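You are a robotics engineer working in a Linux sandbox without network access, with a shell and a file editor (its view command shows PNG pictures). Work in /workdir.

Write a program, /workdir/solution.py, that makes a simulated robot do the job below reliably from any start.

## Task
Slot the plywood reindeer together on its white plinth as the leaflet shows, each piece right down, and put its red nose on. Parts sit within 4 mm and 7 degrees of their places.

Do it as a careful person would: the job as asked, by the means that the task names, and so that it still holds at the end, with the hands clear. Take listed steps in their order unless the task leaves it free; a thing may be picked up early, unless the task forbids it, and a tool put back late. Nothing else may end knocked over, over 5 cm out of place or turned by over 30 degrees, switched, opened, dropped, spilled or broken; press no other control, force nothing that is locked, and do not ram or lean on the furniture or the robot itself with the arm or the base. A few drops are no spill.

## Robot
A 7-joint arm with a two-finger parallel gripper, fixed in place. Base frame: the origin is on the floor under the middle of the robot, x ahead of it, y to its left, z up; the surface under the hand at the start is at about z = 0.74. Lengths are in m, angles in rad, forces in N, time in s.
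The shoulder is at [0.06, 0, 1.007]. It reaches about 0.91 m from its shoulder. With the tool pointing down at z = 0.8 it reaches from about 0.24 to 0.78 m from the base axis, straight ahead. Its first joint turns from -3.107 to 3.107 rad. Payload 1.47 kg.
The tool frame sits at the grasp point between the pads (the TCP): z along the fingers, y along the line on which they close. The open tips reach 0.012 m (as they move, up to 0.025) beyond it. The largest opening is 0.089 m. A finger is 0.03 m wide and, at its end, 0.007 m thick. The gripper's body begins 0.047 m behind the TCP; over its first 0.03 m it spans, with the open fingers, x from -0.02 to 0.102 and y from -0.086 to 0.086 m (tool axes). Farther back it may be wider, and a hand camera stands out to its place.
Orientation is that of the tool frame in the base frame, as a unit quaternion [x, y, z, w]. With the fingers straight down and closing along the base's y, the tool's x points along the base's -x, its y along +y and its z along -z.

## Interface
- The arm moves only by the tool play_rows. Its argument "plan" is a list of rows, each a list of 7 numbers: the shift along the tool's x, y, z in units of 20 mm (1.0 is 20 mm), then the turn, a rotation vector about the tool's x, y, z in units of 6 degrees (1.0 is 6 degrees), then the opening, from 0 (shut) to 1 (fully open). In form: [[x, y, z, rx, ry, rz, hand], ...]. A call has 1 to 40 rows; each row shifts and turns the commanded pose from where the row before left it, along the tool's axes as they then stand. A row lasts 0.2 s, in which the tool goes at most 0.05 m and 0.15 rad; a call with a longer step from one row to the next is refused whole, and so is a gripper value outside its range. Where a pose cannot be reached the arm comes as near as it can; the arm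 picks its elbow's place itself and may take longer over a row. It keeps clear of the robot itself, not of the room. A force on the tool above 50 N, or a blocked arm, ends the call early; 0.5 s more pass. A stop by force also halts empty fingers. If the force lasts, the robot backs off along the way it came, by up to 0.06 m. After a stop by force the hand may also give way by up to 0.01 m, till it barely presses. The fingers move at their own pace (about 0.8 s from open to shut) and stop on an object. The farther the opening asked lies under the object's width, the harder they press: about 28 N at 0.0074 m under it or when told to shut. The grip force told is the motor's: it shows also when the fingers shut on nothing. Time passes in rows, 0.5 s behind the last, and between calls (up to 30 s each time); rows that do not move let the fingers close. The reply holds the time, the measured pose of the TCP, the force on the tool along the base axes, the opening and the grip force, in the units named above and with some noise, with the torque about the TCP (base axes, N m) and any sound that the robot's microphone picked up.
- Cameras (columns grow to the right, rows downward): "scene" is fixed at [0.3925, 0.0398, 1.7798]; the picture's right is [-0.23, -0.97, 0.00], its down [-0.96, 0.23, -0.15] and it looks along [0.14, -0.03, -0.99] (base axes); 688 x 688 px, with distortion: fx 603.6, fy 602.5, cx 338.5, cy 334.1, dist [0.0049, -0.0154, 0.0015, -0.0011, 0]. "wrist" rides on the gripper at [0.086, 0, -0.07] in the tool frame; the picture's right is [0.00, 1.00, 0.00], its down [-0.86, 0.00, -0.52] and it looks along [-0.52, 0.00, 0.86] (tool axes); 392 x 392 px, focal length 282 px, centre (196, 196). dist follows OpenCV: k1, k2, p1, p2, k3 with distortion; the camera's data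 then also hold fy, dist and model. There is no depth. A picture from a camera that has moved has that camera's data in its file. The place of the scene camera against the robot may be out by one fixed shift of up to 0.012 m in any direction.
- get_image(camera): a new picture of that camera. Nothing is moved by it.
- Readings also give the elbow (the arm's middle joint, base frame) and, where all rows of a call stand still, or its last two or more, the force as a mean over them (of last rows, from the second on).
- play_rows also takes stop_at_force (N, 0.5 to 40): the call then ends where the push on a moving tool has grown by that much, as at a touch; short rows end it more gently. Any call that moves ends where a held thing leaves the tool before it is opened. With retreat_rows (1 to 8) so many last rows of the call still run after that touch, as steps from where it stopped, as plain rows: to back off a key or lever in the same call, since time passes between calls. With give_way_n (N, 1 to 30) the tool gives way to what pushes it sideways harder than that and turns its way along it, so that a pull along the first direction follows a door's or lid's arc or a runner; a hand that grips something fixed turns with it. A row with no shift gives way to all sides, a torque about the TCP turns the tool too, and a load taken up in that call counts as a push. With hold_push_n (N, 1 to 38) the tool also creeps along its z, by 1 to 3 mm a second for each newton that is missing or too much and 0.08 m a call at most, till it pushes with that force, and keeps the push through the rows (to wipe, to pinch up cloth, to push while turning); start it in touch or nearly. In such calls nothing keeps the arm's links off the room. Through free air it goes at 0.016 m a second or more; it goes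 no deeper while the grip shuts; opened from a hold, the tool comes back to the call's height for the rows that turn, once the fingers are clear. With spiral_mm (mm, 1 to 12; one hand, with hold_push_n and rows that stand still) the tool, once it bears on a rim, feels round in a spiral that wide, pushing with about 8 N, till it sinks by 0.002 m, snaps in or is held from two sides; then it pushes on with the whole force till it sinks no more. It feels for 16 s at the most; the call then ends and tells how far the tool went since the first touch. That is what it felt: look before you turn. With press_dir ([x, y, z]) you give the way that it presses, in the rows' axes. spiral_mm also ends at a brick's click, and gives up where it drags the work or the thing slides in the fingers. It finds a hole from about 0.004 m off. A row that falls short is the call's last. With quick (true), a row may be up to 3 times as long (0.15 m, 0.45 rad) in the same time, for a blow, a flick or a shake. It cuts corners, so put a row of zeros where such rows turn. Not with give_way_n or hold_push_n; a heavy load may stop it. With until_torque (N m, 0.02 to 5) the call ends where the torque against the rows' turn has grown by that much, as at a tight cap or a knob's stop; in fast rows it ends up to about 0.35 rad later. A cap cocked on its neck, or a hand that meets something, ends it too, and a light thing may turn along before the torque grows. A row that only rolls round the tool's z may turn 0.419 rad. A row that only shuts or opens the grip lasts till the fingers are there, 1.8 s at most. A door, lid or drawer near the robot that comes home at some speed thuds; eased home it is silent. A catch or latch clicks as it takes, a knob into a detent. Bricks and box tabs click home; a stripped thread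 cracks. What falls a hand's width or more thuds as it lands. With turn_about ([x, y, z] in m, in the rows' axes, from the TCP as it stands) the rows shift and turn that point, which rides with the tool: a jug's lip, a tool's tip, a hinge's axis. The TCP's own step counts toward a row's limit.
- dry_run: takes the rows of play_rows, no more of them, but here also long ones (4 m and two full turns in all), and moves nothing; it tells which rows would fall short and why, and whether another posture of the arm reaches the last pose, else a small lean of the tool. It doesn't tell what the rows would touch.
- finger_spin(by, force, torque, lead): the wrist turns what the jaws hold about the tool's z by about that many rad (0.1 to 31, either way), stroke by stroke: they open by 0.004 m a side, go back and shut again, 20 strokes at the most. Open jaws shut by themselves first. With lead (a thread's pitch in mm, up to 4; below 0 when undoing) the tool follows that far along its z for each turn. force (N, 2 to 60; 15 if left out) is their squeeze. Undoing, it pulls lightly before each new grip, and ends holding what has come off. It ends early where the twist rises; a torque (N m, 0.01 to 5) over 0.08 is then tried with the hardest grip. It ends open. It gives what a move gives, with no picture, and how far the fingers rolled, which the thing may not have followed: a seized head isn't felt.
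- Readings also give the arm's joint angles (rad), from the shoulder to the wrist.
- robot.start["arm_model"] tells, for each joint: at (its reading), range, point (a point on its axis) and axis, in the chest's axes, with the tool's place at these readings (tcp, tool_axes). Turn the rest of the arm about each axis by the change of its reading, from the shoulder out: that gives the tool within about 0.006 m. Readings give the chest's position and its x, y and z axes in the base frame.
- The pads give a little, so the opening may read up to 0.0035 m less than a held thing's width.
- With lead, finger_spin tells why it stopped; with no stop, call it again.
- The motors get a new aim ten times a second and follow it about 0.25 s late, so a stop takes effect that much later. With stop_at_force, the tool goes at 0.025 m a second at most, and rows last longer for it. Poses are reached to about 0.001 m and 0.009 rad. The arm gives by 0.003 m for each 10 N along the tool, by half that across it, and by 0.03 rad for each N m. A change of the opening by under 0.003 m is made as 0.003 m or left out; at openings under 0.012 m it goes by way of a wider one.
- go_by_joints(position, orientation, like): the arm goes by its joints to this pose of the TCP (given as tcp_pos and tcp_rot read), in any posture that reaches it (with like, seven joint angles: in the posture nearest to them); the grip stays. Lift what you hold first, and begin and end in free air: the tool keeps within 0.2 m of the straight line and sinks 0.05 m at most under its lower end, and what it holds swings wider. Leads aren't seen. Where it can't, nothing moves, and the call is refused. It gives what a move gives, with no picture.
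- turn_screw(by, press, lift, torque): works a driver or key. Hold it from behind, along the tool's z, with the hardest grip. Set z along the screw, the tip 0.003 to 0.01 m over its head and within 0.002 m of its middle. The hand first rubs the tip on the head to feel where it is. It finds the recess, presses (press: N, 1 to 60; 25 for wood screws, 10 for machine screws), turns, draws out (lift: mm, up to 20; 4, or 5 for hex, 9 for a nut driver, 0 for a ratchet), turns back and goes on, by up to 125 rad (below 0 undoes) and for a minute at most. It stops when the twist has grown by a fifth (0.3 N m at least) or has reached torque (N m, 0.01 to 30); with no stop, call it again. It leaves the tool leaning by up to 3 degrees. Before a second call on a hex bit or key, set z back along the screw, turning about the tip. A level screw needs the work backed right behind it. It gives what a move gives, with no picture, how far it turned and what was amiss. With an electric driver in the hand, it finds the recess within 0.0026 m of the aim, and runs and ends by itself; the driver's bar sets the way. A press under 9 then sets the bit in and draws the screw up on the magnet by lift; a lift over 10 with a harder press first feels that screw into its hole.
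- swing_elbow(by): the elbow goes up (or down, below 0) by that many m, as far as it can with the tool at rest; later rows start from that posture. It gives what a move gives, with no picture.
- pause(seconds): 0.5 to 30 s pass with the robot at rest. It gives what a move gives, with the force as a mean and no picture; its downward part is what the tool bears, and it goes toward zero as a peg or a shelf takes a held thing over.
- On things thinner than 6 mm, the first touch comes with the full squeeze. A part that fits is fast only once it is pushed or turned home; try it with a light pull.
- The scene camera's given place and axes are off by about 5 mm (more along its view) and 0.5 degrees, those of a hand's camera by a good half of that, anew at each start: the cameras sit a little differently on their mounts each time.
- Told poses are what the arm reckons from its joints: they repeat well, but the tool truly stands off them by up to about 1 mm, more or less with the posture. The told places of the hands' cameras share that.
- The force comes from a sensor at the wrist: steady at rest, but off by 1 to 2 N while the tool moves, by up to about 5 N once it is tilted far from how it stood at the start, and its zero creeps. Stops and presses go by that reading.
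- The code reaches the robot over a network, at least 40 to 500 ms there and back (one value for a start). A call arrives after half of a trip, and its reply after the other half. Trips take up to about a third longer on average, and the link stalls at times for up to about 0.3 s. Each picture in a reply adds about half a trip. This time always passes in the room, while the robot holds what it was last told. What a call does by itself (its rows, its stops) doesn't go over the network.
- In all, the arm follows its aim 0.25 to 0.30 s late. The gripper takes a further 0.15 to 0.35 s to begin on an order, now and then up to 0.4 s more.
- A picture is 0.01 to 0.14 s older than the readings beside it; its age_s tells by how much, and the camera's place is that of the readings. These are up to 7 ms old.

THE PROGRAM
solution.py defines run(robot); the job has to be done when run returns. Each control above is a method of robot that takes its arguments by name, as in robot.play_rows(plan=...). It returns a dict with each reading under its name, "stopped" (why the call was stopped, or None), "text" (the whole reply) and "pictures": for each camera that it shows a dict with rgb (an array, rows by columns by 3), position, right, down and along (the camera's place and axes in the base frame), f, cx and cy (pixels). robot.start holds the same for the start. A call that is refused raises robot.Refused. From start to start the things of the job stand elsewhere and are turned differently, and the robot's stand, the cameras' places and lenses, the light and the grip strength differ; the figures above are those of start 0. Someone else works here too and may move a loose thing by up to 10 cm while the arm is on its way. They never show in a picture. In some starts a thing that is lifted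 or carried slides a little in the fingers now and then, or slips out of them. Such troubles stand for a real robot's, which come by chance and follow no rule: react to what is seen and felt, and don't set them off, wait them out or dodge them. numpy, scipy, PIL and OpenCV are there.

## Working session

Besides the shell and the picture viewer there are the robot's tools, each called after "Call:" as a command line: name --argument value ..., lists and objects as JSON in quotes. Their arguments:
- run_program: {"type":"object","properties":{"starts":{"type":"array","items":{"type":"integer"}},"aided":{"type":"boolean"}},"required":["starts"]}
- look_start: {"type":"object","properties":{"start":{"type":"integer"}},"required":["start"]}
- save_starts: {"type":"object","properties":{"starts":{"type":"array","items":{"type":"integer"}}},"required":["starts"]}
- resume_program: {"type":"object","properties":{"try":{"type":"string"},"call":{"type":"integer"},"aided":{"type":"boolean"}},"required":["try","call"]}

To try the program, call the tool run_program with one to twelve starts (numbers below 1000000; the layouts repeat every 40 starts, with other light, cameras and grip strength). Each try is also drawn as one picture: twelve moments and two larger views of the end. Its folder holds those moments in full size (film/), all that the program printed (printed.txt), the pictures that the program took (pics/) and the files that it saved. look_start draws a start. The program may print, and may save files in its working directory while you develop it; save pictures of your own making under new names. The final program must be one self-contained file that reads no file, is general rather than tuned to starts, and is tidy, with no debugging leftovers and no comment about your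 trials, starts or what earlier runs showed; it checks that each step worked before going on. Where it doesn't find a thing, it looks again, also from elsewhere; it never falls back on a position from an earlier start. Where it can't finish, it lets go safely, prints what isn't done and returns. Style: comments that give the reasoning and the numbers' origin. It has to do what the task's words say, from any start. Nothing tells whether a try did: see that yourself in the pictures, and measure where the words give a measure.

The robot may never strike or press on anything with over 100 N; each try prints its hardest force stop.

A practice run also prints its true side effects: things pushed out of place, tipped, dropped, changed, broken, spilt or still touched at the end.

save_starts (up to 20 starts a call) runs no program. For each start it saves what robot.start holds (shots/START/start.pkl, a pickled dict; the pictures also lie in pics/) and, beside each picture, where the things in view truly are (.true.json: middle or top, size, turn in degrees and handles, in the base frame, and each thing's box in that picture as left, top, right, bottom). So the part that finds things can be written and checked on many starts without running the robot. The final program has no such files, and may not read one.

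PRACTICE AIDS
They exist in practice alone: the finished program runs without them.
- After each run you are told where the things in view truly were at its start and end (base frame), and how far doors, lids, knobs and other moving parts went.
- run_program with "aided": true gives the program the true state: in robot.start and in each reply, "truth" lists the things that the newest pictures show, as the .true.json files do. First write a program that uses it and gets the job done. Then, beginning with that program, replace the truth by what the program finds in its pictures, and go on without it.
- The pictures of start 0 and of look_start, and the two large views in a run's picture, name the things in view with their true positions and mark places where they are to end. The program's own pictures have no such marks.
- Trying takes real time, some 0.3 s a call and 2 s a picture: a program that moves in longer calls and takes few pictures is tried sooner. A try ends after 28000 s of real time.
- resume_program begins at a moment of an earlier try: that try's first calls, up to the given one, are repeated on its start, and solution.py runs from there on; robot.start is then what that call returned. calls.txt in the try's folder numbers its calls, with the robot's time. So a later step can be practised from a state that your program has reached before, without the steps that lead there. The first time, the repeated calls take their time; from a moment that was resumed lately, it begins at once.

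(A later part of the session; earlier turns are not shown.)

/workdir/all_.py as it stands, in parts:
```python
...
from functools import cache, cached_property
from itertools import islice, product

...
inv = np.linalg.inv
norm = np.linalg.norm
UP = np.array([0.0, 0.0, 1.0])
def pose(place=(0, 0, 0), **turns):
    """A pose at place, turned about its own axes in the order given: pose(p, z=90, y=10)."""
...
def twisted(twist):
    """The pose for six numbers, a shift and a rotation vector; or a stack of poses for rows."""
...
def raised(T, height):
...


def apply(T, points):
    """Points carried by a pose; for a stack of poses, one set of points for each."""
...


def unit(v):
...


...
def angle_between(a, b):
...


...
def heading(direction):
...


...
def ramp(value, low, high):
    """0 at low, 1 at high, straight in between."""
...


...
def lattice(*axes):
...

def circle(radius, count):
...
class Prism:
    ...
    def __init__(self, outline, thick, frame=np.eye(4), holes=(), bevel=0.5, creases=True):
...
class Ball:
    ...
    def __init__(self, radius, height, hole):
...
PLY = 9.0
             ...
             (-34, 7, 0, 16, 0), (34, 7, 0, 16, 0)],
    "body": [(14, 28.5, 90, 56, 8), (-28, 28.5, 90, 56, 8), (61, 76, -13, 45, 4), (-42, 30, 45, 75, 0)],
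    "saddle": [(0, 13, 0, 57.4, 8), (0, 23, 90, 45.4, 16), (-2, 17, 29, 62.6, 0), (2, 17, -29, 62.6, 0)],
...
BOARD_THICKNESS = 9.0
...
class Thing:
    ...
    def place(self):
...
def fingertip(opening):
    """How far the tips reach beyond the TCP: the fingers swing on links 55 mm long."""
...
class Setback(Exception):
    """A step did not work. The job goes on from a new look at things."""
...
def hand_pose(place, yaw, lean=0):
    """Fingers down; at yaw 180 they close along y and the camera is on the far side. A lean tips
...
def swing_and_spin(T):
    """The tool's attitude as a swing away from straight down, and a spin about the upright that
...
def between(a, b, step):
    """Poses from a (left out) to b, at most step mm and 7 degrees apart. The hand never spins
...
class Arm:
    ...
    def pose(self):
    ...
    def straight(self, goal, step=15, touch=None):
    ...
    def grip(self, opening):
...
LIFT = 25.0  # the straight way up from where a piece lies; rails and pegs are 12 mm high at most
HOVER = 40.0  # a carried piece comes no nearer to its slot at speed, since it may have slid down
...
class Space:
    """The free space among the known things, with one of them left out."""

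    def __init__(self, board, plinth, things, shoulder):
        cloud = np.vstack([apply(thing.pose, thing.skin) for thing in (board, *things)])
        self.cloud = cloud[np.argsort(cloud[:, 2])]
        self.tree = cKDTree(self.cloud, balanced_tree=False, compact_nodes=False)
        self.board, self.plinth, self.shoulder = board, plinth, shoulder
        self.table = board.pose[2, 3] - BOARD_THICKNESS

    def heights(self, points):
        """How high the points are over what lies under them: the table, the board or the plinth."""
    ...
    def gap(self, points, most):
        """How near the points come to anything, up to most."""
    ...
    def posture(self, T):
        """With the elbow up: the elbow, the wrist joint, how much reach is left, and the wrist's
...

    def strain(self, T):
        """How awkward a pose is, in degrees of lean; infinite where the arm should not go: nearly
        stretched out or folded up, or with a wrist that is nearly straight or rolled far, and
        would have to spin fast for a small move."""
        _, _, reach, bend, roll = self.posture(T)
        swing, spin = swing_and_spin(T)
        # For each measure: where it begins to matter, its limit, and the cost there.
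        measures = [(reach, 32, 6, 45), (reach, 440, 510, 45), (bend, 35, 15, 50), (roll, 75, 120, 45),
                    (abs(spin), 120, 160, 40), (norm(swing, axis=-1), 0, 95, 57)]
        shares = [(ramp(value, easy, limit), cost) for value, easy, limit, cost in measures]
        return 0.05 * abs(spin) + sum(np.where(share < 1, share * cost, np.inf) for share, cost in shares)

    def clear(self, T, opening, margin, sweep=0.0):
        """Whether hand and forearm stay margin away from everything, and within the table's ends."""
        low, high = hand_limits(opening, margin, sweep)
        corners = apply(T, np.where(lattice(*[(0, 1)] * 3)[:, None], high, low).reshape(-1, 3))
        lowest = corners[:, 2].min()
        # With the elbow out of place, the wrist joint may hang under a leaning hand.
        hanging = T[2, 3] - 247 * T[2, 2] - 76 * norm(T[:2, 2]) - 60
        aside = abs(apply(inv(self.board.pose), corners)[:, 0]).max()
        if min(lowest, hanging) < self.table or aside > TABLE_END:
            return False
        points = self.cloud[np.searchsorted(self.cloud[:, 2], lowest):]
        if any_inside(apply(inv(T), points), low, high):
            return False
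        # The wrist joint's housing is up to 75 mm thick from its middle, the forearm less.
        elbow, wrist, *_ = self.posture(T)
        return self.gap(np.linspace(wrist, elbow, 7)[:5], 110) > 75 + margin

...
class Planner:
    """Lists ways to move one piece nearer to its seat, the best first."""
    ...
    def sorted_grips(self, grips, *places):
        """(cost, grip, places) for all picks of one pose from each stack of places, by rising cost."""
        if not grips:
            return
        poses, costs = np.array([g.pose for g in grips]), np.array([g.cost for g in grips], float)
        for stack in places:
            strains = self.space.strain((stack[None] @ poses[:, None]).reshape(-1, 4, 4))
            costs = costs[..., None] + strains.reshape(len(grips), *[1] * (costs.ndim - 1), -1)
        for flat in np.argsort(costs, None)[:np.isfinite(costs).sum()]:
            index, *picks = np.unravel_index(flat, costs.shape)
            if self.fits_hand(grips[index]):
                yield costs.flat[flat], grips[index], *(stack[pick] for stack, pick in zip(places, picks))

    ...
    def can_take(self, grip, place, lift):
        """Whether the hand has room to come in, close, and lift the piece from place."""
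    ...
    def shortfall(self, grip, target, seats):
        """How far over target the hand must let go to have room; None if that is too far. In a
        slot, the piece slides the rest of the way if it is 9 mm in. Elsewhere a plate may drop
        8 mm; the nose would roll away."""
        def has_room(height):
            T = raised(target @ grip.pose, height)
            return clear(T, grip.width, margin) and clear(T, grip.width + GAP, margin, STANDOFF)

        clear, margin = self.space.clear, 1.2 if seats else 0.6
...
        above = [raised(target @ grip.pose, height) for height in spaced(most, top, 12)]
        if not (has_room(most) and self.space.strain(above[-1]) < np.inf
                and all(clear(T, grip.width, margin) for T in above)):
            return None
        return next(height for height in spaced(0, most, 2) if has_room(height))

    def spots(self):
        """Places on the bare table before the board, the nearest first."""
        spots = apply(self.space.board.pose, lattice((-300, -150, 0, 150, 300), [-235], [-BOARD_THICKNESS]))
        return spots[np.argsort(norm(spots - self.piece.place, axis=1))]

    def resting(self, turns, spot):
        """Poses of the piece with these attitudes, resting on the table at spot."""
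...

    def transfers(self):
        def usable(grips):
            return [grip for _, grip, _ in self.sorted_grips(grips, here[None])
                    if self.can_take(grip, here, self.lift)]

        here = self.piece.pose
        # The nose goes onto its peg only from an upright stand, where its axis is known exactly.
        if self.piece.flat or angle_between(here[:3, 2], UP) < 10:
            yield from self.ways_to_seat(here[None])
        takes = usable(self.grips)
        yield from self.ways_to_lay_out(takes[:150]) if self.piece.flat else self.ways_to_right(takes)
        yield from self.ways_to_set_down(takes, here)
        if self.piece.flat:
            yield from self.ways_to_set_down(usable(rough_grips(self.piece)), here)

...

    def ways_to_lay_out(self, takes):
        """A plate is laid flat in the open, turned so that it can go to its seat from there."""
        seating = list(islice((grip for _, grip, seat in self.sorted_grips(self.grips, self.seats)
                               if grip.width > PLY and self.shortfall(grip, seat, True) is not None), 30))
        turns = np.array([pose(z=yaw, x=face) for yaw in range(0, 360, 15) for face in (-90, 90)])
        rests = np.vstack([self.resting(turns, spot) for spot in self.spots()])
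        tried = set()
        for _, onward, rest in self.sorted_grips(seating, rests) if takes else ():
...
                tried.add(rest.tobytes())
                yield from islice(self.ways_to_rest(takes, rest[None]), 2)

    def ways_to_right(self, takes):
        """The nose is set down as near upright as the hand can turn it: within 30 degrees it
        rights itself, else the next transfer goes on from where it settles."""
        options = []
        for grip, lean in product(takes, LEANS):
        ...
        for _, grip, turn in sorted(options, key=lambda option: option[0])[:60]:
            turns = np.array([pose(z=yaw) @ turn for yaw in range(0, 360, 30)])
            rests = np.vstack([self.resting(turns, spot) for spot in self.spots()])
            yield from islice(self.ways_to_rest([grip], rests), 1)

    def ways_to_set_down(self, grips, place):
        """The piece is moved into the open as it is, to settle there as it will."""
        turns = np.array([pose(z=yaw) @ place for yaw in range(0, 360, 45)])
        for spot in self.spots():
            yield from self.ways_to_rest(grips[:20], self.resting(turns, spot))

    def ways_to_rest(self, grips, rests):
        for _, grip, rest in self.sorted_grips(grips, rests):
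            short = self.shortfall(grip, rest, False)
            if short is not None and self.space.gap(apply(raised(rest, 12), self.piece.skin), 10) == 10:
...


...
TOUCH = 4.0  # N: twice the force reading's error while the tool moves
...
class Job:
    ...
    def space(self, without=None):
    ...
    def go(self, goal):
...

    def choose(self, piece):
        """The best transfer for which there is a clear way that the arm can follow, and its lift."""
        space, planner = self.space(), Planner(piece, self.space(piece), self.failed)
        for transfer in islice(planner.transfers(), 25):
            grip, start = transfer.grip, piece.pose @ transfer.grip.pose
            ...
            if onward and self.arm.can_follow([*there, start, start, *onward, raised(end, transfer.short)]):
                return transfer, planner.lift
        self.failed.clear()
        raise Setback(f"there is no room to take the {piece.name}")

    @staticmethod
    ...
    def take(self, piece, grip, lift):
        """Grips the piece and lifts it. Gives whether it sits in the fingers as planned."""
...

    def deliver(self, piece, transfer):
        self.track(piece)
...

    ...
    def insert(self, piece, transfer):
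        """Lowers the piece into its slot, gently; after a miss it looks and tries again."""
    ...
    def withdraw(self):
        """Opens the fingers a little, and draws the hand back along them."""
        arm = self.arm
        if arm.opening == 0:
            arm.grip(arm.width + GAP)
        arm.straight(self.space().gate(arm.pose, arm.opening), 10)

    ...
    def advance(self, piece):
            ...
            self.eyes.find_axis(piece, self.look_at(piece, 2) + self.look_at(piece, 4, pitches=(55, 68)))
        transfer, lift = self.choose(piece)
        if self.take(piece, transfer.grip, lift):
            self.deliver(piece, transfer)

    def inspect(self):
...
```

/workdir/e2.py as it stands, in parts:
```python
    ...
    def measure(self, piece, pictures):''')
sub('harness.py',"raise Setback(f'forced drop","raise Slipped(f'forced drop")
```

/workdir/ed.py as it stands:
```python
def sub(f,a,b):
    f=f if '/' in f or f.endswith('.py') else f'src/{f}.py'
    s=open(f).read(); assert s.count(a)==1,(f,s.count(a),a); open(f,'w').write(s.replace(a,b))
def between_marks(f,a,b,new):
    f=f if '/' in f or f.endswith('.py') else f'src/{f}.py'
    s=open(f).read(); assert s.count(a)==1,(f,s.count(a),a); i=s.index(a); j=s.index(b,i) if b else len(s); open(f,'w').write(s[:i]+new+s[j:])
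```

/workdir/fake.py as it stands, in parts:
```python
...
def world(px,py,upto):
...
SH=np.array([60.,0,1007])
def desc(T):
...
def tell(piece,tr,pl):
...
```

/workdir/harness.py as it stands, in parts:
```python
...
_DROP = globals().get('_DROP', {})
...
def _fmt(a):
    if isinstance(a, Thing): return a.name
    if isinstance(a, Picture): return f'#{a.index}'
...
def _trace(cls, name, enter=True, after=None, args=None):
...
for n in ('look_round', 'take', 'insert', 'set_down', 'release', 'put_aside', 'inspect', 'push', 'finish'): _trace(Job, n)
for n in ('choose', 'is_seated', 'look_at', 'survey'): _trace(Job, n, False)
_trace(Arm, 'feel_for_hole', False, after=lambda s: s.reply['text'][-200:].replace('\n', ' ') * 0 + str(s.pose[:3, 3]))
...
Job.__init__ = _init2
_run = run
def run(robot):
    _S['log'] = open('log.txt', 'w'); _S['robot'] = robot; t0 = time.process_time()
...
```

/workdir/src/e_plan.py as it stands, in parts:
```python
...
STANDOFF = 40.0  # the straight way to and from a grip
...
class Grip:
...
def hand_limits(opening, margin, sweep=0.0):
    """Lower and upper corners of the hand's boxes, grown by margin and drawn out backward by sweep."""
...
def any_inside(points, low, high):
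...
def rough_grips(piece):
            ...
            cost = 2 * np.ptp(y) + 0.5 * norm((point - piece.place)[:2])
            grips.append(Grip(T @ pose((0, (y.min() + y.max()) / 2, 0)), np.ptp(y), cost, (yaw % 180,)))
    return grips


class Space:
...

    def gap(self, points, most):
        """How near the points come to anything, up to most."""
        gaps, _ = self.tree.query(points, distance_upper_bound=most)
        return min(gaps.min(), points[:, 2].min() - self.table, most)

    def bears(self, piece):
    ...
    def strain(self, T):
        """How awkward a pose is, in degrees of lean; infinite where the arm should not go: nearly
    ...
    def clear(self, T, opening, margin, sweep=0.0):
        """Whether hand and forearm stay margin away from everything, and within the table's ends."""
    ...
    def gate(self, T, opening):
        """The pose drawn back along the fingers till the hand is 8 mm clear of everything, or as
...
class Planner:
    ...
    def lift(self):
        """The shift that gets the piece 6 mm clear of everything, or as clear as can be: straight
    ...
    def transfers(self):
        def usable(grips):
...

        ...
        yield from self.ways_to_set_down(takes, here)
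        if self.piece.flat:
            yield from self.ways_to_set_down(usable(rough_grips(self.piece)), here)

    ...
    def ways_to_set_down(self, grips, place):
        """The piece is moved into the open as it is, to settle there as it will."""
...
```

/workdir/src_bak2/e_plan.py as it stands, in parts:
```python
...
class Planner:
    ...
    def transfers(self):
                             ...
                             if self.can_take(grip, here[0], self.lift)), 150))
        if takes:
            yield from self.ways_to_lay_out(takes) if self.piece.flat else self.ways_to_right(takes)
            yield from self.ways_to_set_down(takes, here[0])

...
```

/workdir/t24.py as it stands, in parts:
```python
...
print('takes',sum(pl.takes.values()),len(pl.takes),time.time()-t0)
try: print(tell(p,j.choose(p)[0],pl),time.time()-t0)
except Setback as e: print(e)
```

```bash
cd /workdir && cat > e7.py <<'EOF'
from ed import *
sub('b_kit','(61, 76, -13, 45, 4)','(62, 78, -20, 46, 4)')
between_marks('e_plan','    def ways_to_lay_out(','    def ways_to_right','''    def ways_to_lay_out(self, takes):
        """A plate is stood up in the open to be taken by its faces, or else laid flat there to be
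        taken by its edges; turned so that it can go to its seat from there."""
        for tilts, by_edges in (([0], False), ([-90, 90], True)):
            grips = [grip for grip in self.grips if (grip.width > PLY) == by_edges]
            seating = list(islice((grip for _, grip, seat in self.sorted_grips(grips, self.seats)
                                   if self.shortfall(grip, seat, True) is not None), 30))
            turns = np.array([pose(z=yaw, x=tilt) for yaw, tilt in lattice(range(0, 360, 15), tilts)])
            rests, tried = np.vstack([self.resting(turns, spot) for spot in self.spots()]), set()
            for _, onward, rest in self.sorted_grips(seating, rests):
                if rest.tobytes() not in tried and self.can_take(onward, rest, LIFT * UP):
                    tried.add(rest.tobytes())
                    yield from islice(self.ways_to_rest(takes, rest[None]), 2)

''')
sub('e_plan','''        slot, the piece slides the rest of the way if it is 9 mm in. Elsewhere a plate may drop
        8 mm; the nose would roll away."""''','''        slot, the piece slides the rest of the way if it is 9 mm in. Elsewhere it may drop 8 mm,
        unless it would topple or roll away."""''')
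sub('e_plan',"        most, top = (self.piece.travel - 9, self.piece.travel + HOVER) if seats else (8 * self.piece.flat, LIFT)","        drop = 8 if self.piece.flat and target[2, 2] < 0.99 else 0\n        most, top = (self.piece.travel - 9, self.piece.travel + HOVER) if seats else (drop, LIFT)")
sub('e_plan','''        yield from self.ways_to_lay_out(takes[:150]) if self.piece.flat else self.ways_to_right(takes)
''','''        if takes:
            yield from self.ways_to_lay_out(takes[:300]) if self.piece.flat else self.ways_to_right(takes)
''')
sub('harness.py','''_run = run
''','''_step = Job.step
def _step2(self):
    if any(p.name == _DROP.get('stop') for p in self.seated): return True
    return _step(self)
Job.step = _step2
_run = run
''')
EOF
python3 e7.py; python3 t28.py; python3 t26.py 0 24
```

```text
582 -90 90 {((-42, 30, 45), -1): 2, ((14, 28.5, 90), 1): 14, ((62, 78, -20), 1): 4} [(-42, -1), (14, 1), (14, 1), (14, 1)]
    SEAT w75 c82 tip[-35.  10.  23.] | tcp[336. -19. 763.] spin88 lean60^ to85 (333, 68, 50) -> tcp[600. -45. 854.] spin-8 lean52v to-129 (33, 106, 32) short 0.0 tilt0 0.6
582 -90 -90 {((-42, 30, 45), -1): 2, ((14, 28.5, 90), 1): 14, ((62, 78, -20), 1): 4} [(-42, -1), (14, 1), (14, 1), (14, 1)]
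    SEAT w46 c72 tip[58. -4. 68.] | tcp[413.  56. 769.] spin102 lean30v to-70 (349, 38, 53) -> tcp[ 557. -152.  900.] spin4 lean62^ to11 (311, 36, 119) short 0.0 tilt0 0.7
582 10 90 {((14, 28.5, 90), 1): 7} [(14, 1), (14, 1)]
    rest w46 c80 tip[57.  4. 64.] | tcp[444. 117. 769.] spin135 lean30^ to150 (221, 61, 20) -> tcp[ 358. -280.  815.] spin-85 lean62v to34 (273, 71, 64) short 0.0 tilt0 3.2
582 10 -90 {((14, 28.5, 90), 1): 7} [(14, 1), (14, 1)]
    rest w46 c72 tip[ 59. -10.  69.] | tcp[410. 164. 766.] spin-92 lean60^ to-70 (230, 74, 50) -> tcp[357. 295. 827.] spin90 lean36v to-14 (333, 37, 63) short 0.0 tilt0 3.1
582 110 90 {((62, 78, -20), -1): 2, ((14, 28.5, 90), 1): 19, ((-42, 30, 45), 1): 2, ((-28, 28.5, 90), 1): 4} [(62, -1), (14, 1), (14, 1), (-42, 1), (-28, 1), (-28, 1)]
    rest w46 c80 tip[57.  4. 64.] | tcp[444. 217. 769.] spin124 lean30^ to150 (200, 60, 25) -> tcp[368. 441. 815.] spin157 lean62v to4 (244, 55, 94) short 0.0 tilt0 2.6
582 110 -90 {((62, 78, -20), -1): 2, ((14, 28.5, 90), 1): 19, ((-42, 30, 45), 1): 2, ((-28, 28.5, 90), 1): 4} [(62, -1), (14, 1), (14, 1), (-42, 1), (-28, 1), (-28, 1)]
    rest w46 c72 tip[ 59. -10.  69.] | tcp[410. 264. 766.] spin-103 lean60^ to-70 (151, 83, 42) -> tcp[357. 395. 827.] spin82 lean36v to-14 (248, 44, 54) short 0.0 tilt0 2.5
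632 60 90 {((14, 28.5, 90), 1): 7} [(14, 1), (14, 1)]
    rest w46 c72 tip[58.  4. 68.] | tcp[448. 165. 769.] spin130 lean30^ to150 (210, 60, 23) -> tcp[441. 315. 819.] spin-69 lean62v to124 (179, 76, 59) short 0.0 tilt0 2.5
632 60 -90 {((14, 28.5, 90), 1): 7} [(14, 1), (14, 1)]
    rest w46 c72 tip[ 59. -10.  69.] | tcp[410. 214. 766.] spin-98 lean60^ to-70 (191, 78, 46) -> tcp[407. 345. 827.] spin89 lean36v to-14 (269, 38, 60) short 0.0 tilt0 3.1
front legs none at [169.54 542.05 744.5 ] 582 110 30.245523689658533
front legs {'seat(0, 82, 0)': 17, 'none': 1, 'seat(-28, 37, -15)': 2, 'via (0, 55)': 1, 'via (0, 82, 0)': 2, 'seat(28, 37, 15)': 1} 0.3
body none at [ 54.5  626.72 744.5 ] 582 110 5.061270653608267
body {'via (2, 31)': 7, 'seat(14, 28.5, 90)s27': 2, 'via (14, 28.5, 90)s27': 3, 'via NOWHERE': 5, 'seat(-42, 30, 45)': 2, 'seat(62, 78, -20)': 2, 'via (62, 78, -20)': 2, 'none': 1} 3.6
saddle none at [ 11.1    7.64 779.5 ] 582 10 120.35248698826975
saddle none at [ -12.93 -735.62  744.5 ] 582 -90 -159.43048350289806
saddle {'via (0, 13, 0)s6': 11, 'none': 2, 'seat(0, 13, 0)s21': 3, 'seat(0, 13, 0)s6': 4, 'seat(-2, 17, 29)s25': 1, 'seat(-2, 17, 29)s15': 1, 'seat(2, 17, -29)s15': 2} 2.6
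ears {'seat(-30, 22, 82)': 12, 'seat(-30, 22, 82)s9': 3, 'seat(30, 22, -82)s9': 2, 'seat(30, 22, -82)': 6, 'via (-30, 22, 82)s9': 1} 0.2
antlers {'seat(28, 64, -24)': 3, 'seat(0, 13, 0)': 17, 'seat(-28, 64, 24)': 4} 0.1
```

```bash
cd /workdir && cat > e8.py <<'EOF'
from ed import *
between_marks('e_plan','    def ways_to_lay_out(','    def ways_to_right','''    def ways_to_lay_out(self, takes):
        """A plate is put in the open, turned so that it can go on from there: stood up, to be taken
        to its seat by the faces; or laid flat, to be seated or stood up by the edges."""
        stands = self.resting(pose())
        flats = np.vstack([self.resting(pose(x=face)) for face in (-90, 90)])
        faces = [grip for grip in self.grips if grip.width == PLY]
        edges = [grip for grip in self.grips if grip.width > PLY]
        for rests, grips, ends in ((stands, faces, self.seats), (flats, edges, self.seats), (flats, edges, stands[::7])):
            onward, tried = [], set()
            for _, grip, end in self.sorted_grips(grips, ends):
                if len(onward) < 30 and grip not in onward and self.shortfall(grip, end, ends is self.seats) is not None:
                    onward.append(grip)
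            for _, grip, rest in self.sorted_grips(onward, rests):
                if rest.tobytes() not in tried and self.can_take(grip, rest, LIFT * UP):
                    tried.add(rest.tobytes())
                    yield from islice(self.ways_to_rest(takes, rest[None]), 2)

''')
between_marks('e_plan','    def spots(self):','    def transfers(self):','''    def resting(self, attitude):
        """Poses of the piece on the bare table before the board, the nearest place first. It
        leans as it does in the given pose, and is turned about the upright in steps of 15 degrees."""
        spots = apply(self.space.board.pose, lattice((-300, -150, 0, 150, 300), [-235], [-BOARD_THICKNESS]))
        foot = apply(attitude, self.piece.middle)
        foot[2] = apply(attitude, self.piece.skin)[:, 2].min()
        spots = spots[np.argsort(norm(spots - self.piece.place, axis=1))]
        return twisted([(*spot, 0, 0, yaw) for spot in spots for yaw in range(0, 360, 15)]) @ pose(-foot) @ attitude

''')
sub('e_plan','''            turns = np.array([pose(z=yaw) @ turn for yaw in range(0, 360, 30)])
            rests = np.vstack([self.resting(turns, spot) for spot in self.spots()])
            yield from islice(self.ways_to_rest([grip], rests), 1)
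''','''            yield from islice(self.ways_to_rest([grip], self.resting(turn)), 1)
''')
sub('e_plan','''        turns = np.array([pose(z=yaw) @ place for yaw in range(0, 360, 45)])
        for spot in self.spots():
            yield from self.ways_to_rest(grips[:20], self.resting(turns, spot))
''','''        for grip in grips:
            yield from islice(self.ways_to_rest([grip], self.resting(place)), 2)
''')
sub('e_plan','''        for _, grip, rest in self.sorted_grips(grips, rests):
            short = self.shortfall(grip, rest, False)''','''        for _, grip, rest in self.sorted_grips(grips, rests):
            short = self.shortfall(grip, rest, False)''')
EOF
python3 e8.py; python3 t26.py 0 24
```

```text
front legs none at [169.54 542.05 744.5 ] 582 110 30.245523689658533
front legs {'seat(0, 82, 0)': 17, 'none': 1, 'seat(-28, 37, -15)': 2, 'via (0, 55)': 1, 'via (0, 82, 0)': 2, 'seat(28, 37, 15)': 1} 0.4
body none at [ 54.5  626.72 744.5 ] 582 110 5.061270653608267
body {'via (2, 31)': 7, 'seat(14, 28.5, 90)s27': 2, 'via (14, 28.5, 90)s27': 3, 'via NOWHERE': 5, 'seat(-42, 30, 45)': 2, 'seat(62, 78, -20)': 2, 'via (62, 78, -20)': 2, 'none': 1} 4.5
saddle none at [ 11.1    7.64 779.5 ] 582 10 120.35248698826975
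saddle none at [ -12.93 -735.62  744.5 ] 582 -90 -159.43048350289806
saddle {'via (0, 13, 0)s6': 11, 'none': 2, 'seat(0, 13, 0)s21': 3, 'seat(0, 13, 0)s6': 4, 'seat(-2, 17, 29)s25': 1, 'seat(-2, 17, 29)s15': 1, 'seat(2, 17, -29)s15': 2} 2.5
ears {'seat(-30, 22, 82)': 12, 'seat(-30, 22, 82)s9': 3, 'seat(30, 22, -82)s9': 2, 'seat(30, 22, -82)': 6, 'via (-30, 22, 82)s9': 1} 0.2
antlers {'seat(28, 64, -24)': 3, 'seat(0, 13, 0)': 17, 'seat(-28, 64, 24)': 4} 0.1
```

```bash
cd /workdir && cat > e9.py <<'EOF'
from ed import *
sub('e_plan','''            costs = costs[..., None] + strains.reshape(len(grips), *[1] * (costs.ndim - 1), -1)
''','''            far = norm(apply(stack, self.piece.middle) - self.piece.place, axis=1)
            costs = costs[..., None] + strains.reshape(len(grips), *[1] * (costs.ndim - 1), -1) + far / 20
''')
sub('e_plan','''        """Poses of the piece on the bare table before the board, the nearest place first. It
        leans as it does in the given pose, and is turned about the upright in steps of 15 degrees."""''','''        """Poses of the piece on the bare table before the board. It leans as it does in the given
        pose, and is turned about the upright in steps of 15 degrees."""''')
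sub('e_plan',"        spots = spots[np.argsort(norm(spots - self.piece.place, axis=1))]\n","")
EOF
python3 e9.py; cat > t26.py <<'EOF'
# flat-lying pieces at random places: what does the planner offer?
from fake import *
rng=np.random.default_rng(int(sys.argv[1])); N=int(sys.argv[2]); mode=sys.argv[3]
from collections import Counter
for k in map(int,sys.argv[4]):
    c=Counter(); t0=time.time()
    for n in range(N):
        px,py=[(582,-90),(582,10),(582,110),(632,60)][n%4]
        board,plinth,pieces,things=world(px,py,k); p=pieces[k]
        S=Space(board,plinth,[t for t in things[1:] if t is not p],SH)
        while True:
            xy=np.array([px,py])+(rng.normal(size=2)*[130,200]+[-20,(150 if k<3 else -150)] if mode=='t' else rng.uniform(-1,1,2)*[130,170])
            tilt=rng.choice([-90,90]) if p.flat else rng.choice([0,56,88,126,146])
            T=pose((*xy,0),z=rng.uniform(0,360),x=tilt)@pose(-p.middle)
            pts=apply(T,p.skin); fl=pts[:,2]-S.heights(pts)
            if np.ptp(fl)>1 or not 200<xy[0]<800 or norm(xy)>800: continue
            p.pose=raised(T,fl.max()-pts[:,2].min())
            if S.gap(apply(p.pose,p.core),3)>2.5: break
        chain=[]; at=(p.place-[px,py,0]).round()
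        for _ in range(5):
            tr=next(Planner(p,S).transfers(),None)
            if tr is None: chain.append('NONE'); print(p.name,'none at',at,px,py,int(heading(p.pose[:3,0])),chain); break
            t=angle_between(tr.target[:3,2],UP)
            chain.append((f'S{tr.grip.width:.0f}' if tr.seats else f'r{t:.0f}' if p.flat else 'r'))
            if tr.seats: break
            p.pose=tr.target
            if not p.flat and t<28: p.pose=pose(p.place*[1,1,0]+[0,0,740])
        if not p.flat: chain.insert(0,str(tilt))
        c[' '.join(chain)]+=1
    print(p.name,dict(sorted(c.items())),round((time.time()-t0)/N,1),flush=True)
EOF
python3 t26.py 0 24 t 26 & python3 t26.py 1 30 p 03456 > o2.txt; wait; cat o2.txt
```

```text
body {'S46': 5, 'S56': 3, 'S75': 2, 'r0 S9': 7, 'r90 S46': 1, 'r90 S75': 2, 'r90 r0 S9': 4} 5.6
nose none at [ 22. -83. 785.] 632 60 -128 ['NONE']
nose {'0 S21': 4, '126 r r S21': 3, '126 r r r S21': 2, '56 NONE': 1, '56 r S21': 8, '88 r r S21': 6} 3.2
front legs {'S17': 4, 'S59': 13, 'r90 S59': 13} 1.3
saddle none at [-23.   7. 780.] 582 10 135 ['NONE']
saddle none at [-126.   47.  744.] 582 10 82 ['NONE']
saddle {'NONE': 2, 'S57': 5, 'S63': 5, 'r90 S57': 18} 3.0
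ears none at [  3. -51. 780.] 582 10 -95 ['NONE']
ears none at [-10.  19. 780.] 582 110 10 ['NONE']
ears none at [  0. -16. 780.] 582 -90 89 ['NONE']
ears none at [  6.  31. 780.] 632 60 -59 ['NONE']
ears none at [  9. -13. 780.] 582 -90 -164 ['NONE']
ears {'NONE': 5, 'S18': 25} 0.6
antlers none at [ -1.  10. 780.] 582 10 3 ['NONE']
antlers none at [ -3. -15. 780.] 582 -90 130 ['NONE']
antlers {'NONE': 2, 'S32': 19, 'S44': 7, 'S47': 1, 'r90 S32': 1} 0.4
nose none at [  7. -62. 785.] 582 10 -17 ['NONE']
nose none at [ -8.  77. 785.] 582 10 -120 ['NONE']
nose none at [ -8.  67. 785.] 582 110 68 ['NONE']
nose none at [ 43. -21. 785.] 582 10 -100 ['NONE']
nose none at [ 18.   0. 785.] 582 -90 -43 ['NONE']
nose none at [ 84.  -7. 759.] 632 60 -103 ['NONE']
nose none at [-31. -25. 785.] 582 -90 -66 ['NONE']
nose none at [-37.  10. 785.] 582 10 -62 ['NONE']
nose none at [ 12.  33. 785.] 582 110 -40 ['NONE']
nose none at [-24. -72. 785.] 582 -90 -124 ['NONE']
nose {'0 S21': 1, '126 NONE': 1, '126 r r S21': 1, '126 r r r S21': 2, '146 r r S21': 2, '146 r r r S21': 1, '56 NONE': 4, '56 r S21': 5, '56 r r S21': 3, '88 NONE': 5, '88 r r S21': 5} 3.9
```

```bash
cd /workdir && cat > e10.py <<'EOF'
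from ed import *
sub('e_plan','''    def gap(self, points, most):
        """How near the points come to anything, up to most."""
        gaps, _ = self.tree.query(points, distance_upper_bound=most)
        return min(gaps.min(), points[:, 2].min() - self.table, most)
''','''    def gaps(self, points, most):
        """How near each point is to anything, up to most."""
        gaps, _ = self.tree.query(points, distance_upper_bound=most)
        return np.minimum(gaps, np.minimum(points[:, 2] - self.table, most))

    def gap(self, points, most):
        return self.gaps(points, most).min()
''')
sub('e_plan','''            grips.append(Grip(T @ pose((0, (y.min() + y.max()) / 2, 0)), np.ptp(y), cost, (yaw % 180,)))''','''            grips.append(Grip(T @ pose((0, (y.min() + y.max()) / 2, 0)), np.ptp(y), cost))''')
sub('e_plan','''        if self.piece.flat:
            yield from self.ways_to_set_down(usable(rough''','''        if self.piece.flat and abs(here[2, 1]) < 0.97:  # more than 14 degrees off lying flat
            yield from self.ways_to_set_down(usable(rough''')
open('src/e_plan.py','a').write('''
    def shoves(self):
        """Level shifts that would give the piece more room overhead, the best first."""
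        def room(shift):
            return sum(self.space.gaps(skin[::5] + shift + height * UP, height).mean() for height in (15, 35, 70))

        skin, core = apply(self.piece.pose, self.piece.skin), apply(self.piece.pose, self.piece.core)
        shifts = []
        for way in circle(1, 16):
            shifts += takewhile(lambda shift: self.space.gap(core + shift, 2) == 2, np.outer(range(5, 65, 5), way))
        gains = np.array([room(shift) - room(0) - norm(shift) / 10 for shift in shifts])
        return [shifts[index] for index in np.argsort(-gains) if gains[index] > 0 and norm(shifts[index]) > 12]

    def pushes(self):
        """Where no grip has room, the shut fingers push the piece toward the open, their lowest
        corner 2 mm over the floor. Gives the tool's poses before and after each such push."""
        skin, hands = apply(self.piece.pose, self.piece.skin), []
        for yaw, lean in lattice(range(0, 360, 30), (0, -30, 30, -45, -60)):
            T = hand_pose(self.piece.place, yaw, lean) @ pose((-15 * np.sign(lean), 0, -fingertip(0)))
            hands.append(raised(T, skin[:, 2].min() + 2 - self.piece.place[2]))
        strains = self.space.strain(np.array(hands))
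        for shift, index in product(self.shoves(), np.argsort(strains)[:np.isfinite(strains).sum()]):
            start, back = hands[index], pose(-3 * unit(shift))
            while any_inside(apply(inv(start), skin), *hand_limits(0, 2, STANDOFF)):
                start = back @ start
            end = pose(shift) @ inv(back) @ start
            if all(self.space.clear(T, 0, 0.8, STANDOFF) for T in (start, end, *between(start, end, 8))):
                yield start, end
''')
sub('a_geom','islice, product','islice, product, takewhile')
sub('f_job','''        """The best transfer for which there is a clear way that the arm can follow, and its lift."""
        space, planner = self.space(), Planner(piece, self.space(piece), self.failed)
''','''        """The best transfer for which there is a clear way that the arm can follow, if any."""
        space = self.space()
''')
sub('f_job','def choose(self, piece):','def choose(self, piece, planner):')
sub('f_job','''                return transfer, planner.lift
        self.failed.clear()
        raise Setback(f"there is no room to take the {piece.name}")
''','''                return transfer
        return None
''')
sub('f_job','''        transfer, lift = self.choose(piece)
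        if self.take(piece, transfer.grip, lift):
            self.deliver(piece, transfer)
''','''        planner = Planner(piece, self.space(piece), self.failed)
        transfer = self.choose(piece, planner)
        if transfer is None:
            self.push(piece, planner)
        elif self.take(piece, transfer.grip, planner.lift):
            self.deliver(piece, transfer)
''')
sub('f_job','''    def deliver(self, piece, transfer):''','''    def push(self, piece, planner):
        """Gently pushes a piece that cannot be gripped where it lies."""
        arm, self.failed = self.arm, []
        arm.grip(0)
        for start, end in islice(planner.pushes(), 10):
            with suppress(NoWay):
                self.go(self.space().gate(start, 0))
                if arm.straight(start, 5, touch=1.5 * TOUCH):
                    raise Setback("the fingers met something on their way in")
                arm.straight(end, 3, touch=2 * TOUCH)
                piece.pose = pose((arm.pose - start)[:3, 3] * [1, 1, 0]) @ piece.pose
                return self.withdraw()
        raise Setback(f"there is no room to take the {piece.name}")

    def deliver(self, piece, transfer):''')
sub('f_job','''        """Opens the fingers a little, and draws the hand back along them."""
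        arm = self.arm
        if arm.opening == 0:
''','''        """Lets go of whatever is between the fingers, and draws the hand back along them."""
        arm = self.arm
        if arm.opening < arm.width - 2:
''')
sub('t26.py',"            if tr is None: chain","""            if tr is None:
                t1=time.time(); pu=next(Planner(p,S).pushes(),None)
                if pu:
                    d=(pu[1]-pu[0])[:3,3]; p.pose=pose(d-3*unit(d))@p.pose; h=S.heights(p.place[None])[0]
                    if h>20: p.pose=raised(p.pose,(4.5 if p.flat else 10.5)-h)
                    print('  push',p.name,at,d.round(),desc(pu[0]),round(time.time()-t1,1)); chain.append('P'); continue
            if tr is None: chain""")
sub('t26.py','range(5):','range(8):')
sub('t24.py','j.choose(p)[0]','j.choose(p,pl)')
sub('harness.py',"for n in ('choose', 'is_seated', 'look_at', 'survey'): _trace(Job, n, False)","for n in ('is_seated', 'look_at', 'survey'): _trace(Job, n, False)\n_trace(Job, 'choose', False, args=1)")
sub('harness.py',"    if isinstance(a, Thing): return a.name","    if isinstance(a, Planner): return 'planner'\n    if isinstance(a, Thing): return a.name")
EOF
python3 e10.py; python3 t26.py 2 40 p 6 > o2.txt & python3 t26.py 1 30 p 345 ; wait; cat o2.txt
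```

```text
  push saddle [ 10. -17. 780.] [-23.   0.   0.] tcp[642.  93. 806.] spin-8 lean30v to180 14.4
saddle none at [ 10. -17. 780.] 582 110 -16 ['P', 'NONE']
saddle none at [ 13.  20. 780.] 582 -90 152 ['NONE']
saddle none at [-28.  11. 780.] 632 60 99 ['NONE']
saddle {'NONE': 2, 'P NONE': 1, 'S57': 6, 'S63': 4, 'r90 S57': 17} 4.6
ears none at [ -37. -140.  754.] 582 10 133 ['NONE']
ears none at [-24.  -5. 780.] 582 110 -46 ['NONE']
  push ears [ 11.  -1. 780.] [23.  0.  0.] tcp[527. 116. 802.] spin-42 lean60^ to-30 10.3
ears none at [   1. -157.  754.] 632 60 -171 ['NONE']
ears {'NONE': 3, 'P S18': 1, 'S18': 25, 'r90 S18': 1} 1.7
antlers {'S32': 24, 'S44': 5, 'S47': 1} 0.1
  push nose [ 26.  78. 785.] [58. 24.  0.] tcp[580. -10. 802.] spin-89 lean60^ to-90 0.4
nose none at [-24.   6. 785.] 582 10 -49 ['NONE']
  push nose [ 87. -39. 759.] [  0. -63.   0.] tcp[669.   6. 780.] spin59 lean30v to-120 11.3
nose none at [-13.  -4. 785.] 632 60 -136 ['NONE']
  push nose [ 30.   2. 785.] [ -7. -17.   0.] tcp[621.  34. 806.] spin-3 lean30v to180 12.8
nose none at [ 30.   2. 785.] 582 10 -12 ['P', 'NONE']
nose none at [-14. -62. 785.] 582 -90 140 ['NONE']
nose none at [-35.   8. 784.] 582 10 2 ['NONE']
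nose none at [ 29. -73. 785.] 582 110 -32 ['NONE']
nose none at [-11.  57. 785.] 582 10 -47 ['NONE']
nose none at [-30. -18. 785.] 582 -90 -70 ['NONE']
  push nose [ 33.  66. 785.] [63.  0.  0.] tcp[641. 139. 802.] spin-102 lean60^ to-90 0.8
nose {'0 NONE': 1, '0 S21': 4, '126 NONE': 1, '126 P NONE': 1, '126 r r S21': 4, '126 r r r S21': 3, '146 NONE': 2, '146 P r r S21': 1, '146 r r r S21': 6, '56 NONE': 2, '56 r S21': 3, '56 r r S21': 3, '88 NONE': 1, '88 P r r S21': 2, '88 r r S21': 6} 8.3
```

```bash
cd /workdir && cat > e11.py <<'EOF'
from ed import *
between_marks('e_plan','    def strain(','    def clear(','''    def strain(self, T):
        """How awkward a pose is, in degrees of lean. It is infinite where the arm would be nearly
        stretched out or folded up; and, unless there is need, where the wrist is nearly straight
        or rolled far, since the elbow then has to swing wide for a small move."""
        _, _, reach, bend, roll = self.posture(T)
        swing, spin = swing_and_spin(T)
        # For each measure: where it begins to matter, its limit, and the cost there and beyond.
        wrist = 60 if self.at_need else np.inf
        measures = [(reach, 32, 6, 45, np.inf), (reach, 440, 510, 45, np.inf), (bend, 35, 15, 50, wrist),
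                    (roll, 75, 120, 45, wrist), (abs(spin), 120, 160, 40, np.inf), (norm(swing, axis=-1), 0, 95, 57, np.inf)]
        shares = [(ramp(value, easy, limit), cost, beyond) for value, easy, limit, cost, beyond in measures]
        return 0.05 * abs(spin) + sum(np.where(share < 1, share * cost, beyond) for share, cost, beyond in shares)

''')
sub('e_plan','def __init__(self, board, plinth, things, shoulder):','def __init__(self, board, plinth, things, shoulder, at_need=False):')
sub('e_plan','self.board, self.plinth, self.shoulder = board, plinth, shoulder','self.board, self.plinth, self.shoulder, self.at_need = board, plinth, shoulder, at_need')
sub('t26.py',"            if tr is None:\n","""            S.at_need=False
            if tr is None:
                S.at_need=True; tr=next(Planner(p,S).transfers(),None)
                if tr: chain.append('!'); print('  need',p.name,at,tell(p,tr,Planner(p,S)))
            if tr is None:
""")
sub('t26.py',"            tr=next(Planner(p,S).transfers(),None)\n            S.at_need=False","            S.at_need=False; tr=next(Planner(p,S).transfers(),None)")
EOF
python3 e11.py; python3 t26.py 2 40 p 6 > o2.txt & python3 t26.py 1 30 p 34 ; wait; cat o2.txt
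```

```text
  push saddle [ 10. -17. 780.] [-23.   0.   0.] tcp[642.  93. 806.] spin-8 lean30v to180 16.3
saddle none at [ 10. -17. 780.] 582 110 -16 ['P', 'NONE']
saddle none at [ 13.  20. 780.] 582 -90 152 ['NONE']
saddle none at [-28.  11. 780.] 632 60 99 ['NONE']
saddle {'NONE': 2, 'P NONE': 1, 'S57': 6, 'S63': 4, 'r90 S57': 17} 4.9
ears none at [ -37. -140.  754.] 582 10 133 ['NONE']
  push ears [-24.  -5. 780.] [58.  0.  0.] tcp[515. 105. 802.] spin-12 lean60^ to-0 12.7
ears none at [-24.  -5. 780.] 582 110 -46 ['P', 'NONE']
  push ears [ 11.  -1. 780.] [48.  0.  0.] tcp[526. 109. 802.] spin-12 lean60^ to-0 3.3
  push ears [   1. -157.  754.] [33.  0.  0.] tcp[579. -90. 776.] spin-21 lean60^ to-30 11.8
  push ears [   1. -157.  754.] [-9. 21.  0.] tcp[ 669. -114.  780.] spin40 lean30v to-150 6.8
  push ears [   1. -157.  754.] [17.  7.  0.] tcp[591. -94. 776.] spin-21 lean60^ to-30 2.9
ears {'NONE': 1, 'P NONE': 1, 'P P P S18': 1, 'P S18': 1, 'S18': 25, 'r90 S18': 1} 2.4
  push nose [ 26.  78. 785.] [58. 24.  0.] tcp[580. -10. 802.] spin-89 lean60^ to-90 0.5
  need nose [-24.   6. 785.] rest w21.0 c27 tip[ 6.  1. -1.] | tcp[545.  16. 804.] spin-2 lean60^ to-0 (338, 38, 176) -> tcp[409. 317. 770.] spin7 lean0^ to-109 (253, 32, 0) short 0.0 tilt76
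  push nose [ 87. -39. 759.] [  0. -63.   0.] tcp[669.   6. 780.] spin59 lean30v to-120 13.4
  push nose [-13.  -4. 785.] [ 35. -15.   0.] tcp[586.  64. 802.] spin-6 lean60^ to-0 13.0
nose none at [-13.  -4. 785.] 632 60 -136 ['P', 'NONE']
  push nose [ 30.   2. 785.] [ -7. -17.   0.] tcp[621.  34. 806.] spin-3 lean30v to180 13.9
nose none at [ 30.   2. 785.] 582 10 -12 ['P', 'NONE']
nose none at [-14. -62. 785.] 582 -90 140 ['NONE']
  need nose [-35.   8. 784.] SEAT w21.0 c27 tip[ 9. -0. 15.] | tcp[535.  18. 802.] spin-2 lean60^ to-0 (349, 39, 175) -> tcp[ 575. -123.  952.] spin70 lean60^ to58 (196, 72, 64) short 0.0 tilt0
nose none at [ 29. -73. 785.] 582 110 -32 ['NONE']
nose none at [-11.  57. 785.] 582 10 -47 ['NONE']
  push nose [-30. -18. 785.] [-37. -37.   0.] tcp[566. -81. 802.] spin8 lean60^ to-0 6.5
nose none at [-30. -18. 785.] 582 -90 -70 ['P', 'NONE']
  push nose [ 33.  66. 785.] [63.  0.  0.] tcp[641. 139. 802.] spin-102 lean60^ to-90 0.9
nose {'0 ! S21': 1, '0 S21': 4, '126 ! r r S21': 1, '126 P NONE': 1, '126 r r S21': 4, '126 r r r S21': 3, '146 NONE': 1, '146 P NONE': 1, '146 P r r S21': 1, '146 r r r S21': 6, '56 NONE': 1, '56 P NONE': 1, '56 r S21': 3, '56 r r S21': 3, '88 NONE': 1, '88 P r r S21': 2, '88 r r S21': 6} 9.2
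```

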